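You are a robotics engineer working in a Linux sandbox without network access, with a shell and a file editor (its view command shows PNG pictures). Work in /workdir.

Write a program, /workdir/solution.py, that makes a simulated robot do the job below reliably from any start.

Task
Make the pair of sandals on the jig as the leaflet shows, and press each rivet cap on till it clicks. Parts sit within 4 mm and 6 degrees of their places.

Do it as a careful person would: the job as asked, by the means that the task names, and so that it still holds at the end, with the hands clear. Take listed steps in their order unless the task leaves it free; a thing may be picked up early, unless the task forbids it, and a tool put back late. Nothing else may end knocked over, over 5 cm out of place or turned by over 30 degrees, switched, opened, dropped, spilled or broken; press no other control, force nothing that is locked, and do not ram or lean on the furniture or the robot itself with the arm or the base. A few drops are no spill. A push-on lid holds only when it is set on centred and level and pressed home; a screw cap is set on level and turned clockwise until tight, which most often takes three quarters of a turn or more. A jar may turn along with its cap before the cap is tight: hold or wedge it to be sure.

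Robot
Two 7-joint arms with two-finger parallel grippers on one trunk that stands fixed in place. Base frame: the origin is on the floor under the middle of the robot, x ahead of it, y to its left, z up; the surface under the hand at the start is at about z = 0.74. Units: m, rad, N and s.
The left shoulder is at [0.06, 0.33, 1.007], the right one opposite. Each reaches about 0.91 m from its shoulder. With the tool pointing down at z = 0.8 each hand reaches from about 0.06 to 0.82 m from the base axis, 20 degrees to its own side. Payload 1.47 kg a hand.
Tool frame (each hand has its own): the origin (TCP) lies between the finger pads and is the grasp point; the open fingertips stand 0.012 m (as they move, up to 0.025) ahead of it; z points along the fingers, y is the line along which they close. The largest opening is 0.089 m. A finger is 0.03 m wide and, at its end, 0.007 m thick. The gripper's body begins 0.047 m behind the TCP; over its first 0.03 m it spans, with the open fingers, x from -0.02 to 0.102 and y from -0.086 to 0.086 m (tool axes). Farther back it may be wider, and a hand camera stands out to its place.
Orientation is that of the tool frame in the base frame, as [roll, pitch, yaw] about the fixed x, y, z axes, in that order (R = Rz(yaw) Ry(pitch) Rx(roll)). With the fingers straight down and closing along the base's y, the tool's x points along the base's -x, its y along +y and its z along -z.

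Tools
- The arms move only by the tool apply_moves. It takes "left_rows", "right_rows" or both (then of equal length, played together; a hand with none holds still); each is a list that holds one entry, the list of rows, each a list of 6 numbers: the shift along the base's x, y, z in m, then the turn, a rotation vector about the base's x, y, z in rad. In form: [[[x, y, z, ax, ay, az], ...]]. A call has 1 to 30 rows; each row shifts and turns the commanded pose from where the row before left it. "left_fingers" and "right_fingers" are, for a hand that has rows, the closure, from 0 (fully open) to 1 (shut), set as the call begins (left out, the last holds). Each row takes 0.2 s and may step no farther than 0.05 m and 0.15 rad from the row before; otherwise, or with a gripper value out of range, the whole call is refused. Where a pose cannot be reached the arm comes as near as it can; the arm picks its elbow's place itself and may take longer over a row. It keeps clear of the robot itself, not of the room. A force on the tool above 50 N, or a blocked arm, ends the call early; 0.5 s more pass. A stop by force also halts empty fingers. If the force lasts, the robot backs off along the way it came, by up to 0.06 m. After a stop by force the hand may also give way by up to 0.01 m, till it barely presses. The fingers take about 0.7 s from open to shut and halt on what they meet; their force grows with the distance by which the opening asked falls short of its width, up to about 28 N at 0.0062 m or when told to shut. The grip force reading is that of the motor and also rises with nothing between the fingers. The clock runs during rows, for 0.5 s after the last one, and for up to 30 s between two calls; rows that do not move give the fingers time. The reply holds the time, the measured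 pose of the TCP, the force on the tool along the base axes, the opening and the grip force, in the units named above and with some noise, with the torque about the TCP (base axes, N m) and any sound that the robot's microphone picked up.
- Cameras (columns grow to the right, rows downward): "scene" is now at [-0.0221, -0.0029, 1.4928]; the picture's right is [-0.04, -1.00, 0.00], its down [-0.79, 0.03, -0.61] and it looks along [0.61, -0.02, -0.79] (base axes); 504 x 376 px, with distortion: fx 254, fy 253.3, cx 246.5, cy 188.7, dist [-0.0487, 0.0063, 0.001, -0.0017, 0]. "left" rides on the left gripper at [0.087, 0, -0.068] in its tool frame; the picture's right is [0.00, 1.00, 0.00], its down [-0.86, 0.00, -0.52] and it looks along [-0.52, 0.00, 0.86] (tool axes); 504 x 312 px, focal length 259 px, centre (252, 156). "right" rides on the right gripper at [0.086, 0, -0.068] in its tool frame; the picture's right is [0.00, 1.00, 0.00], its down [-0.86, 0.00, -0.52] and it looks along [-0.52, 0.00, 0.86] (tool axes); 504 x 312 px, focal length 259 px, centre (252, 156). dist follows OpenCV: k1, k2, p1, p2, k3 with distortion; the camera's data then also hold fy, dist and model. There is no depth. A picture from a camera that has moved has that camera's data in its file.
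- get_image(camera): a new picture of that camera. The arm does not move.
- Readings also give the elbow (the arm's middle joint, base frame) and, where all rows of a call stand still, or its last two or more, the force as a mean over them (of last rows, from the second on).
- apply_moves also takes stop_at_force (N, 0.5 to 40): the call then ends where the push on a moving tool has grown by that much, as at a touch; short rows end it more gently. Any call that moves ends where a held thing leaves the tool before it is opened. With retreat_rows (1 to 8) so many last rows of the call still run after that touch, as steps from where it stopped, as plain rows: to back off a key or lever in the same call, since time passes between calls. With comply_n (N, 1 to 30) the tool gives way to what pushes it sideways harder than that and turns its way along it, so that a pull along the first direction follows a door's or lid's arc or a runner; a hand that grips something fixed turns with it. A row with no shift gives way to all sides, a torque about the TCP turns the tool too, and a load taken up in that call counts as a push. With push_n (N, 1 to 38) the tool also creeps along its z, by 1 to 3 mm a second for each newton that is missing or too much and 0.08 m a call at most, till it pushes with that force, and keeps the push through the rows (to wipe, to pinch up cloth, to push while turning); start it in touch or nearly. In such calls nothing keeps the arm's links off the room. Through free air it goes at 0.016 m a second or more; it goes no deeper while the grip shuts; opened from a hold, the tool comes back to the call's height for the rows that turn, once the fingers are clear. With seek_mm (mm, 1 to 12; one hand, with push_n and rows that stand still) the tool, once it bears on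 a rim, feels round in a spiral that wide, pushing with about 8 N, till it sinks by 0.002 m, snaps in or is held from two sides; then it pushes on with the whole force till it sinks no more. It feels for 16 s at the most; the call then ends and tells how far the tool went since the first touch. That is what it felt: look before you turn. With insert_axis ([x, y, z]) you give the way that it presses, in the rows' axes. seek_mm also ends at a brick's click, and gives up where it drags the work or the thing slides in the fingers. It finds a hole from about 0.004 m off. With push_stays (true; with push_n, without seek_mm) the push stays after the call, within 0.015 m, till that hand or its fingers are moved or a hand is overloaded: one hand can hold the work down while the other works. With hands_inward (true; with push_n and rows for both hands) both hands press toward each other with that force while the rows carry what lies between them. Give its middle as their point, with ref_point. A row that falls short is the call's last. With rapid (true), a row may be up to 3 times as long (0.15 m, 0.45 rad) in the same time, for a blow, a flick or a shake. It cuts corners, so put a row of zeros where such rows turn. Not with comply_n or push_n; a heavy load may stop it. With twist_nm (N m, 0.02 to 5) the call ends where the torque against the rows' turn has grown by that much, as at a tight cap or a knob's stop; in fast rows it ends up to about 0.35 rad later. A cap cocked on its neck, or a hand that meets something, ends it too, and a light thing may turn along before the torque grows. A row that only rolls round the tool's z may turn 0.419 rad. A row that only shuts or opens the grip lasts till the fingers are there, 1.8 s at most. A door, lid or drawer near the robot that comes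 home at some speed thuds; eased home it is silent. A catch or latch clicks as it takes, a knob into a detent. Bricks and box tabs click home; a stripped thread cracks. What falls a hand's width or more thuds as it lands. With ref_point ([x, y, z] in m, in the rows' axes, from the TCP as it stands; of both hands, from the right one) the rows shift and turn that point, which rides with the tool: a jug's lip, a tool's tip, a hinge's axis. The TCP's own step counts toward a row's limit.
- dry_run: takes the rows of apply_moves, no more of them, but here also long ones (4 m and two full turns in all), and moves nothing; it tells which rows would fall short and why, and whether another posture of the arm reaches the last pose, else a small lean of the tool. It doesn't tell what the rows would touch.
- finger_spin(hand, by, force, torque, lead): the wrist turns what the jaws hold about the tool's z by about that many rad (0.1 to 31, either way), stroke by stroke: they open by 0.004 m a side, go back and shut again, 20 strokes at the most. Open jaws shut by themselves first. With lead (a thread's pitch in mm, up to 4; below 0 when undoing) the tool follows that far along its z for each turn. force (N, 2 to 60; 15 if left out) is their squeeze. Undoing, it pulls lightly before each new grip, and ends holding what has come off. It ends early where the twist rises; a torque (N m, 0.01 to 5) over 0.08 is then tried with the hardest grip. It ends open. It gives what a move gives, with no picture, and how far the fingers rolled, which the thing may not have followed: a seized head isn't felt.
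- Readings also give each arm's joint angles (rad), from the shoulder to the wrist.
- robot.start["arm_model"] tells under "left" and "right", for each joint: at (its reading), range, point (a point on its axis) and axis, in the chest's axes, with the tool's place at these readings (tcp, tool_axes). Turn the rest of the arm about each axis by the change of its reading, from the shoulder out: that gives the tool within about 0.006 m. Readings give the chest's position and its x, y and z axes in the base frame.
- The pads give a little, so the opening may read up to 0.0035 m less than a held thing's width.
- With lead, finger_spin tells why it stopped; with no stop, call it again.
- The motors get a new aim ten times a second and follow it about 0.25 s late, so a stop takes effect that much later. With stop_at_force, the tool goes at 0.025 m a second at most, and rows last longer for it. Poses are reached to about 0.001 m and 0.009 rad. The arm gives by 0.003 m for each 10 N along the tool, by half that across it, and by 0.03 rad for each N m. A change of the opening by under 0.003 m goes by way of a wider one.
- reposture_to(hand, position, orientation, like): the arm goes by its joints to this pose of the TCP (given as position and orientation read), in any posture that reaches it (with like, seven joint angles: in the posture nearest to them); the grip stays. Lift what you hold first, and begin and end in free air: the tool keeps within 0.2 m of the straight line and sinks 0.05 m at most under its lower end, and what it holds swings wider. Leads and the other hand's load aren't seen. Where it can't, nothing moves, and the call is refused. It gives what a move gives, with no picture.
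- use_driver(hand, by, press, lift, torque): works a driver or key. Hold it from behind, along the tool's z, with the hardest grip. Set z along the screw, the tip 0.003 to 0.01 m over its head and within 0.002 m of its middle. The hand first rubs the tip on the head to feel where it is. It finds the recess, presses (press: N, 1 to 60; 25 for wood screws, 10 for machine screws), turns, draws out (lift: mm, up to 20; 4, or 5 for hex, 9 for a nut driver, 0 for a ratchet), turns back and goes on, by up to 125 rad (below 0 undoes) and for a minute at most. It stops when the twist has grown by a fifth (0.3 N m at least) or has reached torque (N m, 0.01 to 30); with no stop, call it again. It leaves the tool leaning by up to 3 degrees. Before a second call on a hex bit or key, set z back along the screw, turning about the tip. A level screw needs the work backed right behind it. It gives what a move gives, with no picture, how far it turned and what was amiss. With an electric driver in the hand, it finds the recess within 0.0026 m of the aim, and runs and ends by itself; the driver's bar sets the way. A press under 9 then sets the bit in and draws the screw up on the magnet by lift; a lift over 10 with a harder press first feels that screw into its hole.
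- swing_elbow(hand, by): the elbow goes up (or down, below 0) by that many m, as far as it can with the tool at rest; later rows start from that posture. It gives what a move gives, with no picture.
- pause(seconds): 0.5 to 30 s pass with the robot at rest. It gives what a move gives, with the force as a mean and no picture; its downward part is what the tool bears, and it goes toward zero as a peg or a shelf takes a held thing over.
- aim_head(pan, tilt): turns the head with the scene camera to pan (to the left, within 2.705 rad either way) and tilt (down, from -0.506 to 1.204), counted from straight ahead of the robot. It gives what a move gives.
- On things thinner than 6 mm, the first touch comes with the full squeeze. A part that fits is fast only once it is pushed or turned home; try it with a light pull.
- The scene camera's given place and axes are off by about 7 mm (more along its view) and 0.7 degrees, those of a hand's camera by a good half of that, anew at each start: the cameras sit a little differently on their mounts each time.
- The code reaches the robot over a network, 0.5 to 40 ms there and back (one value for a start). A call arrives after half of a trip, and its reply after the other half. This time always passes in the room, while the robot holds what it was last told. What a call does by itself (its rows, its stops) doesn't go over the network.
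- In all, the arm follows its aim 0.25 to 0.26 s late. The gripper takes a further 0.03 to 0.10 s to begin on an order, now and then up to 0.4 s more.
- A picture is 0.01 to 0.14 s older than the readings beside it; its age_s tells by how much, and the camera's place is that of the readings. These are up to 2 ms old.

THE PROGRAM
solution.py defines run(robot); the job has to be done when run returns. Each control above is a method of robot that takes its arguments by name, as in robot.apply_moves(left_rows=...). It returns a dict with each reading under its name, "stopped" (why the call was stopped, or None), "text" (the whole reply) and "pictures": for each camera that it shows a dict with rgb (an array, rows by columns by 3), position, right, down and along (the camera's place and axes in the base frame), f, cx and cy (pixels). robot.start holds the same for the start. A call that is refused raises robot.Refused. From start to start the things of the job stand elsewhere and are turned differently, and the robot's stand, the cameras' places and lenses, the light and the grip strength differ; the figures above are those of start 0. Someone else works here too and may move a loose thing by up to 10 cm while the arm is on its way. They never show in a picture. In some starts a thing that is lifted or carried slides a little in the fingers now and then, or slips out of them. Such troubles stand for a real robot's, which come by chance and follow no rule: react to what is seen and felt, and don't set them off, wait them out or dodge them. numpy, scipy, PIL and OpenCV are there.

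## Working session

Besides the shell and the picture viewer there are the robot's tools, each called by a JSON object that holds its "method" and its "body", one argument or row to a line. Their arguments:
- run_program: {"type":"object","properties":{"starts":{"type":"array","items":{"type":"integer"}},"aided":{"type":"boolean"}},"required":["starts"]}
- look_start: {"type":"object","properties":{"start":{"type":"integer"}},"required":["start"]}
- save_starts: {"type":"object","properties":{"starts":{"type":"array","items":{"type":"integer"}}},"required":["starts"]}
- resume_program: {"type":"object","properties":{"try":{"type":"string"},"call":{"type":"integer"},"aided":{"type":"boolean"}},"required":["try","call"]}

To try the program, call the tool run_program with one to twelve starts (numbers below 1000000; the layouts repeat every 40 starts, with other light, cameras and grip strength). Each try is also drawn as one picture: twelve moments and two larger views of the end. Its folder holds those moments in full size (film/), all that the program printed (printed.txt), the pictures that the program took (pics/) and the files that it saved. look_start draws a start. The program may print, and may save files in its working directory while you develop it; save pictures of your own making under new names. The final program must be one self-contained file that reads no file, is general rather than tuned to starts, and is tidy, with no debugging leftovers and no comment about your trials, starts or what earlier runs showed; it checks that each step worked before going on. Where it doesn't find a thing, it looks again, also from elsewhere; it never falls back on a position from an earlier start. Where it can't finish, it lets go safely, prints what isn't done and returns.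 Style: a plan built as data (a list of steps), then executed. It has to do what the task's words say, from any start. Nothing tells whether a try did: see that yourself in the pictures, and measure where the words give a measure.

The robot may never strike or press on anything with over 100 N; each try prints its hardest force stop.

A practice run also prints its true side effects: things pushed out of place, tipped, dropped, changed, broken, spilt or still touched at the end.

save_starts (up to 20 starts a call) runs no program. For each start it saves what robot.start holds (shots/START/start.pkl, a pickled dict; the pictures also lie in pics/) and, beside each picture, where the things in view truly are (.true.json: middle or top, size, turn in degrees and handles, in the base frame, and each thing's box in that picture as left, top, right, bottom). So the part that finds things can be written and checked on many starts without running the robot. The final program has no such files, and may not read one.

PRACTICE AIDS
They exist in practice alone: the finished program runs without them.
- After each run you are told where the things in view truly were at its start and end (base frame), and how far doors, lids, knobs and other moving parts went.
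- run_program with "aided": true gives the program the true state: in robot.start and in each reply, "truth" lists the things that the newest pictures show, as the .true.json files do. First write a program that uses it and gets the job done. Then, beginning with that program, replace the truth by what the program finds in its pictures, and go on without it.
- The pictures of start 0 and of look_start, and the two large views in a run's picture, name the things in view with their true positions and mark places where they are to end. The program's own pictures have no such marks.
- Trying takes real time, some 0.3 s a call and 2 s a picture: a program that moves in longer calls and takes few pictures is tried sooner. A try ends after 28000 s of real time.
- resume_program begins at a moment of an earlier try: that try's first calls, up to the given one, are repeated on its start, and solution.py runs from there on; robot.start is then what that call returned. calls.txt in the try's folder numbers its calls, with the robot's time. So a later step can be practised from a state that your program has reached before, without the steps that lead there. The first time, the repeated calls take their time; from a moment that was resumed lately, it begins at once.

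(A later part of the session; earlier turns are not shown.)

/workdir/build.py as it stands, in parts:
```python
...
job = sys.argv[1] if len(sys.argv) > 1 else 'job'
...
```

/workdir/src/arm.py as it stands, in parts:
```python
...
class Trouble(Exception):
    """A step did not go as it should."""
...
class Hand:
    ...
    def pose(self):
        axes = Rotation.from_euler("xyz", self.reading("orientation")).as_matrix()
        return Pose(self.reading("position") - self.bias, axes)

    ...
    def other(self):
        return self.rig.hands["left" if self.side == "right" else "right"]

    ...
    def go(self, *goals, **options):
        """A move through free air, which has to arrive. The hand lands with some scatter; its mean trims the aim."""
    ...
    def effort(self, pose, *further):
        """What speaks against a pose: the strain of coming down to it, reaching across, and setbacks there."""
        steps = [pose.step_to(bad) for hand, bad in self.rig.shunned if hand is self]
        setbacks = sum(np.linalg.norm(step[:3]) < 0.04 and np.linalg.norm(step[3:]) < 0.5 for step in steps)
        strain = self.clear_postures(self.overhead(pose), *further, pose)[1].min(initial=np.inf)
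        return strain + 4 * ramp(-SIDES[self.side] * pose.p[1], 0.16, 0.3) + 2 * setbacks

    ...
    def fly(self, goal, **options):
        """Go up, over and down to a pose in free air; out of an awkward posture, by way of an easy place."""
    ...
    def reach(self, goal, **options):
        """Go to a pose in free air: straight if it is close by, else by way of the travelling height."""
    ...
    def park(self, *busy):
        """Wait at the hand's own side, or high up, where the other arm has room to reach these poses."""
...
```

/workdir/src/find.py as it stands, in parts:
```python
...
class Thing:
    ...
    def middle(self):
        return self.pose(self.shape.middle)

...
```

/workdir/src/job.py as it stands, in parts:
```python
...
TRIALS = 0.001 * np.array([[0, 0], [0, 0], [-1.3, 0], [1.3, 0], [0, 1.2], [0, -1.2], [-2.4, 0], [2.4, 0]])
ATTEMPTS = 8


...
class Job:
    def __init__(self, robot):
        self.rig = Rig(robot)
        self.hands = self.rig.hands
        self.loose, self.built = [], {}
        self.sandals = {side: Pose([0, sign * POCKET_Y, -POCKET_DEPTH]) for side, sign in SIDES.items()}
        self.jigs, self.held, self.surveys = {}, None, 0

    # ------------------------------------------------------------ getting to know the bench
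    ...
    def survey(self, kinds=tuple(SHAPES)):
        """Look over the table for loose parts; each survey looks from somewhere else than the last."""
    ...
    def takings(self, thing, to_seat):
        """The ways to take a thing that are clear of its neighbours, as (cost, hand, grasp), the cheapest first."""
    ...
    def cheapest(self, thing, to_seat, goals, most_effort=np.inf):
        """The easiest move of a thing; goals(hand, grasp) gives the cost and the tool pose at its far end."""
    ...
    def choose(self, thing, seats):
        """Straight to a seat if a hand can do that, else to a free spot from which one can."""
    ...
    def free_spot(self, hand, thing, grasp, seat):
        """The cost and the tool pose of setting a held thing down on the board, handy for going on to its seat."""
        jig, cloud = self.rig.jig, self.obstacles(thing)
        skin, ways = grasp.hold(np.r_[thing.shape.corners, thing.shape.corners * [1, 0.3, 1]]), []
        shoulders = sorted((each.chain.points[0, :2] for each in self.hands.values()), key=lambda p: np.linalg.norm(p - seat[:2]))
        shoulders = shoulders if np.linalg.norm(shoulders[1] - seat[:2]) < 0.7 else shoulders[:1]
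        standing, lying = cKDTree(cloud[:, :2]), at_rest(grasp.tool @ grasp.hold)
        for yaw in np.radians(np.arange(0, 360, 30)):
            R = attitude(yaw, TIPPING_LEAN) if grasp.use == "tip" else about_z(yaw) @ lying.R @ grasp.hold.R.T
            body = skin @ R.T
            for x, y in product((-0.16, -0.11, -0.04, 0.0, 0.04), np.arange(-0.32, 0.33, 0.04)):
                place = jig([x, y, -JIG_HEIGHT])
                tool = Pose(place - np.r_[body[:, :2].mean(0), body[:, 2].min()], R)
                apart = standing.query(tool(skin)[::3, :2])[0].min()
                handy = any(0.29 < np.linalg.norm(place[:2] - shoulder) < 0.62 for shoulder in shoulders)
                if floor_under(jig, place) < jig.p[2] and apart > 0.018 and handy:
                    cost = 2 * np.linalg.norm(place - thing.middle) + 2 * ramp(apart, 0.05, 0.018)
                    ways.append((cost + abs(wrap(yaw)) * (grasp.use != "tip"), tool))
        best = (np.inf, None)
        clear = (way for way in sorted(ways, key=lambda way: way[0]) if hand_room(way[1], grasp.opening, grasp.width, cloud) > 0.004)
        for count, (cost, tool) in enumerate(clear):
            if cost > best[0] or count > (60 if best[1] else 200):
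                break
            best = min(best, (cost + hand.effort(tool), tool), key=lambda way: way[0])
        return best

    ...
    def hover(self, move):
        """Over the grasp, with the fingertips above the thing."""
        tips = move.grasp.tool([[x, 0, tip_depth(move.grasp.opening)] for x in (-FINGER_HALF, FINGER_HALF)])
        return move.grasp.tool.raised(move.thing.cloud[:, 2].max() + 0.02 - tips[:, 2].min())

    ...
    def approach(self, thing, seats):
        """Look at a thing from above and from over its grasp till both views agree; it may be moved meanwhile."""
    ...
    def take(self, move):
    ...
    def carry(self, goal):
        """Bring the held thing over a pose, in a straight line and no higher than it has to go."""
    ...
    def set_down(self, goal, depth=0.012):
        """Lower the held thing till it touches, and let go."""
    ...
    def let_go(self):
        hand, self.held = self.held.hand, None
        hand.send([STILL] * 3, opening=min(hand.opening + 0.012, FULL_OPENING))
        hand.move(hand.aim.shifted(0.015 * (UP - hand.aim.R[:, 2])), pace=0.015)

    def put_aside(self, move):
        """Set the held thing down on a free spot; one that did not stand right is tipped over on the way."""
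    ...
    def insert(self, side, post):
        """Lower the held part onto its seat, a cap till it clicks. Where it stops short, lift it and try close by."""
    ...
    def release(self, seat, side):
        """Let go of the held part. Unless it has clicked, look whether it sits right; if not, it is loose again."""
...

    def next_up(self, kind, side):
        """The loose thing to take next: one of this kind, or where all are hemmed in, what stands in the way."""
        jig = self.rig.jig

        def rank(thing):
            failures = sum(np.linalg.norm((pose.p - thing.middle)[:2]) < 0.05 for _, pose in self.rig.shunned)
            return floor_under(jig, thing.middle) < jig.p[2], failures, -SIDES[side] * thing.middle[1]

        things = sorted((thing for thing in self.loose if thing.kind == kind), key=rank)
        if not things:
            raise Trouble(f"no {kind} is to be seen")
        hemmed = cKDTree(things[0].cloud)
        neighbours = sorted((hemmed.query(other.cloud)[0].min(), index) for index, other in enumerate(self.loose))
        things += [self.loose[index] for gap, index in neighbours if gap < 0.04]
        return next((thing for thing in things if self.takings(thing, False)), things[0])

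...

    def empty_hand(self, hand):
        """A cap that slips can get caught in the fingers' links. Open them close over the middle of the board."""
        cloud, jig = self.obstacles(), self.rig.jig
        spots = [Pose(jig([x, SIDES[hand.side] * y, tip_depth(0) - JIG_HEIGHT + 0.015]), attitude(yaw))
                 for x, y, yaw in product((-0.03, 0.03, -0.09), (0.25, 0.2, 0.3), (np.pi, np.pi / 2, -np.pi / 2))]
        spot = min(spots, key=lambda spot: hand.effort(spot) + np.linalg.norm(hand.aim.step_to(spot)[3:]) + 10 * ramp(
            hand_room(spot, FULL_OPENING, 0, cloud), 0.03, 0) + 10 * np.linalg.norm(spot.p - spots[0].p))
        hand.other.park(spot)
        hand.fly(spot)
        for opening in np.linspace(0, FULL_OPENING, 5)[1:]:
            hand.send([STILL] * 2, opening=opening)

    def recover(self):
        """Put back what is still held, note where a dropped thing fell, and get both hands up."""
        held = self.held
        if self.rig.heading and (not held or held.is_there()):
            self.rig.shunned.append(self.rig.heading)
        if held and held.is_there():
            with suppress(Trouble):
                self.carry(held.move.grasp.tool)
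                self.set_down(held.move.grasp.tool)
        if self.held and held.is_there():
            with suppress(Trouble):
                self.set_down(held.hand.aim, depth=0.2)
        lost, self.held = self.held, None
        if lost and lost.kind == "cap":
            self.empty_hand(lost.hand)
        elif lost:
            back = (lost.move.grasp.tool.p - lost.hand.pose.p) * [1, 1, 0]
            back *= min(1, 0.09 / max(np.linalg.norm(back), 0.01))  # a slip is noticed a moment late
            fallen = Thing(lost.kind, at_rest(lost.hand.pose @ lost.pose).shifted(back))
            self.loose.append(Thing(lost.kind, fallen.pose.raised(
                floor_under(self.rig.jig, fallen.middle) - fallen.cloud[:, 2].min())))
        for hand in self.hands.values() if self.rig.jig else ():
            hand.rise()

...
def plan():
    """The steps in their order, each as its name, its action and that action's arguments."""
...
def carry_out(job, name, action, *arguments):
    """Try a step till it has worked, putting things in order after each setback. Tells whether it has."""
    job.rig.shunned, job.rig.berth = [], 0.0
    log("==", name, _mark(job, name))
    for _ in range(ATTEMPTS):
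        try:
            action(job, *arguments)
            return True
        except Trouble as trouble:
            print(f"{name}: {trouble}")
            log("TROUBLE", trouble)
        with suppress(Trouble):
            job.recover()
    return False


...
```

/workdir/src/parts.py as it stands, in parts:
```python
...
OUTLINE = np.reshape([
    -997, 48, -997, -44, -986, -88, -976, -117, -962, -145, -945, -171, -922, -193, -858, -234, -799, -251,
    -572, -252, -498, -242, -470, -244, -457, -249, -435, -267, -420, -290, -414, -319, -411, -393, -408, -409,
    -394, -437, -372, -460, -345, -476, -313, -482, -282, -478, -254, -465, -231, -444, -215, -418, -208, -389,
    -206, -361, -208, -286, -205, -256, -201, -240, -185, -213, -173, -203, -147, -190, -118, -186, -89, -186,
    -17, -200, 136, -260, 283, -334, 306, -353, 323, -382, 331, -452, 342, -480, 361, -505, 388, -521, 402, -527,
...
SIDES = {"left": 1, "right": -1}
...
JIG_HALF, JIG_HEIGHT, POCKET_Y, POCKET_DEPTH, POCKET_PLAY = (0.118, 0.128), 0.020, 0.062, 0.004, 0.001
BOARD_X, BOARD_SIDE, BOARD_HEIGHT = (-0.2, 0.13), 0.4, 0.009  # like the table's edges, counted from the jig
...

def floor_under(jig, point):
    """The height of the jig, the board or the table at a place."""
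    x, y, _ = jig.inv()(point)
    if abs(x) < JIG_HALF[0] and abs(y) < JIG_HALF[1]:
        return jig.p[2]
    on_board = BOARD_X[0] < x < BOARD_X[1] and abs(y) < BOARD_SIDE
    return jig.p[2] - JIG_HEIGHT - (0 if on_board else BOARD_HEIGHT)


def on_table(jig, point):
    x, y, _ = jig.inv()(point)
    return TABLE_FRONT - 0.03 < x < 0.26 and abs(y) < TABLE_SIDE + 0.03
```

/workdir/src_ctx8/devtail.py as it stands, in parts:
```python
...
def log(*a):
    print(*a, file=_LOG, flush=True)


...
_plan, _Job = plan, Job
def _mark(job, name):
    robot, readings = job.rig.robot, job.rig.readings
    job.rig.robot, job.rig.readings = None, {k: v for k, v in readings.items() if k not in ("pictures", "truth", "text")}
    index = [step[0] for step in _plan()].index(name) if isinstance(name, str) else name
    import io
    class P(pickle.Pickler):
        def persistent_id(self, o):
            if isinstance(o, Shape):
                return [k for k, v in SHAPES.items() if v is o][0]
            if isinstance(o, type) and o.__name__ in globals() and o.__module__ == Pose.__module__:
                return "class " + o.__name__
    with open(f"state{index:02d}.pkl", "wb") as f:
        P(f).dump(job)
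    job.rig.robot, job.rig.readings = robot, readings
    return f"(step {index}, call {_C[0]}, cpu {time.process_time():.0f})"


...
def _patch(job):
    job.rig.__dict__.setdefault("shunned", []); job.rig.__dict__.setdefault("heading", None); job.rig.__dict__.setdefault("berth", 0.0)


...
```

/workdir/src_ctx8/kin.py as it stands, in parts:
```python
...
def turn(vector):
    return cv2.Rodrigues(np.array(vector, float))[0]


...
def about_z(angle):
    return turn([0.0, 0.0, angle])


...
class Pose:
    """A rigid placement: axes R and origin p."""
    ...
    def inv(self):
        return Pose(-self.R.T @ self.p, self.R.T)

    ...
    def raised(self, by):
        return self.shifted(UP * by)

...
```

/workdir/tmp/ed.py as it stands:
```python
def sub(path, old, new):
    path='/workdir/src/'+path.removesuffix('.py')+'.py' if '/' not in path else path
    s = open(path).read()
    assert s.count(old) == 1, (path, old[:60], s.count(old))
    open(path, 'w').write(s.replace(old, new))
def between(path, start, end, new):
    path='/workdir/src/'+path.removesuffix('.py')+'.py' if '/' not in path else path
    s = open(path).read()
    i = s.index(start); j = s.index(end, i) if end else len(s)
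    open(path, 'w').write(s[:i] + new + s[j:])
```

View /workdir/tmp/a.png

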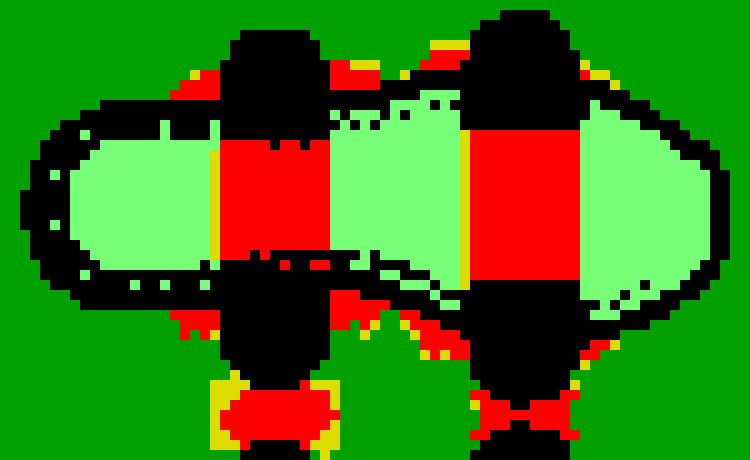

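```bash
cd /workdir && cat > tmp/e.py <<'E'
from ed import *
sub('job','ATTEMPTS = 8\n','ATTEMPTS = 12\n')
sub('job','''        self.jigs, self.held, self.surveys = {}, None, 0
''','''        self.jigs, self.held, self.surveys, self.setbacks = {}, None, 0, 0
        self.suspects = []  # the sandals on which a dropped cap may lie, the likelier first
''')
between('job','    def next_up(','    def empty_hand(','''    def take_stock(self, kind):
        """The loose parts of a kind; where some are missing, after another look over the table."""
        on_hand = sum(thing.kind == kind for thing in [*self.loose, *self.built.values()])
        if on_hand < sum(step[2:3] == (kind,) for step in plan()):
            self.survey((kind,))
        return [thing for thing in self.loose if thing.kind == kind]

    def next_up(self, kind, side):
        """The loose thing to take next: one of this kind, or where all are hemmed in, what stands in the way."""
        def rank(thing):
            failures = sum(np.linalg.norm((pose.p - thing.middle)[:2]) < 0.05 for _, pose in self.rig.shunned)
            in_the_way = on_jig(self.rig.jig, thing.middle) != (kind == "cap")  # a cap there can wait till last
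            return not in_the_way, failures, -SIDES[side] * thing.middle[1]

        things = sorted((thing for thing in self.loose if thing.kind == kind), key=rank)
        if not things:
            raise Trouble(f"no {kind} is to be seen")
        hemmed = cKDTree(things[0].cloud)
        neighbours = sorted((hemmed.query(other.cloud)[0].min(), index) for index, other in enumerate(self.loose))
        things += [self.loose[index] for gap, index in neighbours if gap < 0.04]
        return next((thing for thing in things if self.takings(thing, False)), things[0])

    def fit(self, kind, side, post=None):
        """One step of the leaflet: a part goes onto a sandal, if need be by way of a free spot."""
        things = self.take_stock(kind)
        if kind == "cap" and self.suspects and self.setbacks % 3 == 2 and all(
                on_jig(self.rig.jig, cap.middle) for cap in things):
            self.free_cap(things)
        for _ in range(5):
            thing = self.next_up(kind, side)
            move = self.approach(thing, self.seats(kind, side, post, self.rig.jig) if thing.kind == kind else [])
            log("move", move.hand.side, thing.kind, "seat" if move.to_seat else "aside", np.round(move.goal.p, 3))
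            self.take(move)
            if move.to_seat:
                self.carry(move.goal)
                self.built[kind, side, post] = self.release(self.insert(side, post), side)
                return
            self.put_aside(move)
        raise Trouble(f"the {kind} cannot be taken so that it fits")

    # ------------------------------------------------------------ setbacks

    def free_cap(self, caps):
        """A dropped cap can end under a strap or close against a sandal, out of the fingers' reach.

        The sandal is lifted out: to tip the cap off it, or to wait on the board while the cap is fetched.
        """
        jig = self.rig.jig
        side = max(SIDES, key=lambda side: SIDES[side] * jig.inv()(caps[0].middle)[1]) if caps else self.suspects[0]
        self.suspects.sort(key=side.__eq__)
        sole = self.built[f"{side} sole", side, None]
        seats = self.seats(sole.kind, side, None, jig)

        def toe_down(tool, grasp, angle):
            toe = tool @ grasp.hold @ Pose([OUTLINE[:, 0].max(), 0, 0])
            return (toe @ Pose(R=turn([0, angle, 0])) @ toe.inv() @ tool).raised(0.012)

        def over_board(hand, grasp):
            sign = SIDES[hand.side]
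            tools = [jig @ Pose([-0.04, sign * 0.265, -JIG_HEIGHT], about_z(-sign * yaw)) @ grasp.hold.inv()
                     for yaw in np.radians(np.arange(0, 181, 45))]
            return min(((hand.effort(tool) + hand.effort(toe_down(tool, grasp, POURING)), tool) for tool in tools),
                       key=lambda way: way[0])

        move = self.lift_sandal(self.cheapest(sole, True, over_board))
        if caps and caps[0].middle[2] < jig.p[2] + 0.012:
            self.set_down(move.goal)
            self.note_sandal(side, self.loose.pop().pose)
            carry_out(self, "take the cap off the jig", Job.clear_jig)
            self.lift_sandal(self.choose(sole, seats))
        else:
            way = [toe_down(move.goal, move.grasp, angle) for angle in np.linspace(0, POURING, 18)]
            move.hand.move(*way, rest=6)
            move.hand.go(*way[::-2], way[0].raised(0.03))
            self.carry(move.grasp.tool)
        self.note_sandal(side, self.insert(side, None))
        self.let_go()
        self.survey(("cap",))

    def lift_sandal(self, move):
        """Take a sandal by its heel, where it was last put, and bring it over the move's goal."""
        if move is None:
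            raise Trouble("no hand can lift the sandal")
        move.hand.other.park(move.grasp.tool, move.goal)
        move.hand.fly(self.hover(move), opening=move.grasp.opening)
        self.loose.append(move.thing)
        move.to_seat = False  # the footbed hides the sole from the camera
        self.take(move)
        self.carry(move.goal)
        return move

    def note_sandal(self, side, pose):
        """All that is built on a sole has moved with it."""
        by = pose @ self.built[f"{side} sole", side, None].pose.inv()
        for (_, its_side, _), part in self.built.items():
            part.pose = by @ part.pose if its_side == side else part.pose

    def clear_jig(self):
        for cap in self.take_stock("cap"):
            if on_jig(self.rig.jig, cap.middle):
                move = self.approach(cap, [])
                self.take(move)
                self.put_aside(move)

''')
sub('job','''            self.empty_hand(lost.hand)
''','''            self.suspects = sorted(SIDES, key=lambda side: -SIDES[side] * self.rig.jig.inv()(lost.hand.pose.p)[1])
            self.empty_hand(lost.hand)
''')
sub('job','''    for _ in range(ATTEMPTS):
        try:
''','''    for job.setbacks in range(ATTEMPTS):
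        try:
''')
sub('job','ATTEMPTS = 12\n','POURING = 1.15  # the slope at which a cap slides off a footbed\nATTEMPTS = 12\n')
sub('job','if floor_under(jig, place) < jig.p[2] and apart','if not on_jig(jig, place) and apart')
between('parts','def floor_under(','def on_table(','''def on_jig(jig, point):
    return bool((np.abs(jig.inv()(point)[:2]) < JIG_HALF).all())


def floor_under(jig, point):
    """The height of the jig, the board or the table at a place."""
    x, y, _ = jig.inv()(point)
    on_board = BOARD_X[0] < x < BOARD_X[1] and abs(y) < BOARD_SIDE
    return jig.p[2] - (0 if on_jig(jig, point) else JIG_HEIGHT if on_board else JIG_HEIGHT + BOARD_HEIGHT)


''')
sub('devtail','''job.rig.__dict__.setdefault("berth", 0.0)''','''job.rig.__dict__.setdefault("berth", 0.0); job.__dict__.setdefault("suspects", []); job.__dict__.setdefault("setbacks", 0)''')
sub('devtail','''    index = [step[0] for step in _plan()].index(name) if isinstance(name, str) else name''','''    index = ([step[0] for step in _plan()] + [name]).index(name) if isinstance(name, str) else name''')
E
python3 tmp/e.py; python3 build.py grip,job dev; ./L 034_start47 | grep -n -E "==|TROUBLE|state" | tail -32 | cut -c1-120
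```

```text
1991 lines
34:== left footbed on the left sandal (step 6, call 109, cpu 28)
48:== right footbed on the right sandal (step 7, call 137, cpu 31)
59:== red strap on the left sandal (step 8, call 162, cpu 33)
68:== red strap on the right sandal (step 9, call 187, cpu 38)
79:== brown strap on the left sandal (step 10, call 214, cpu 42)
90:== brown strap on the right sandal (step 11, call 241, cpu 46)
104:== cap 1 of the left sandal (step 12, call 272, cpu 49)
133:== cap 2 of the left sandal (step 13, call 344, cpu 78)
140:TROUBLE the cap slipped out of the fingers
141:   state 50 (at 50, call 357, cpu 82)
155:== cap 3 of the left sandal (step 14, call 410, cpu 90)
169:== cap 4 of the left sandal (step 15, call 456, cpu 97)
183:== cap 1 of the right sandal (step 16, call 502, cpu 106)
197:== cap 2 of the right sandal (step 17, call 544, cpu 113)
211:== cap 3 of the right sandal (step 18, call 588, cpu 120)
226:== cap 4 of the right sandal (step 19, call 634, cpu 126)
228:TROUBLE no cap is to be seen
229:   state 51 (at 51, call 655, cpu 128)
231:TROUBLE no cap is to be seen
232:   state 52 (at 52, call 675, cpu 130)
234:TROUBLE no cap is to be seen
235:   state 53 (at 53, call 695, cpu 133)
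237:TROUBLE no cap is to be seen
238:   state 54 (at 54, call 715, cpu 135)
240:TROUBLE no cap is to be seen
241:   state 55 (at 55, call 735, cpu 138)
243:TROUBLE no cap is to be seen
244:   state 56 (at 56, call 755, cpu 140)
246:TROUBLE no cap is to be seen
247:   state 57 (at 57, call 775, cpu 142)
249:TROUBLE no cap is to be seen
250:   state 58 (at 58, call 795, cpu 144)
```

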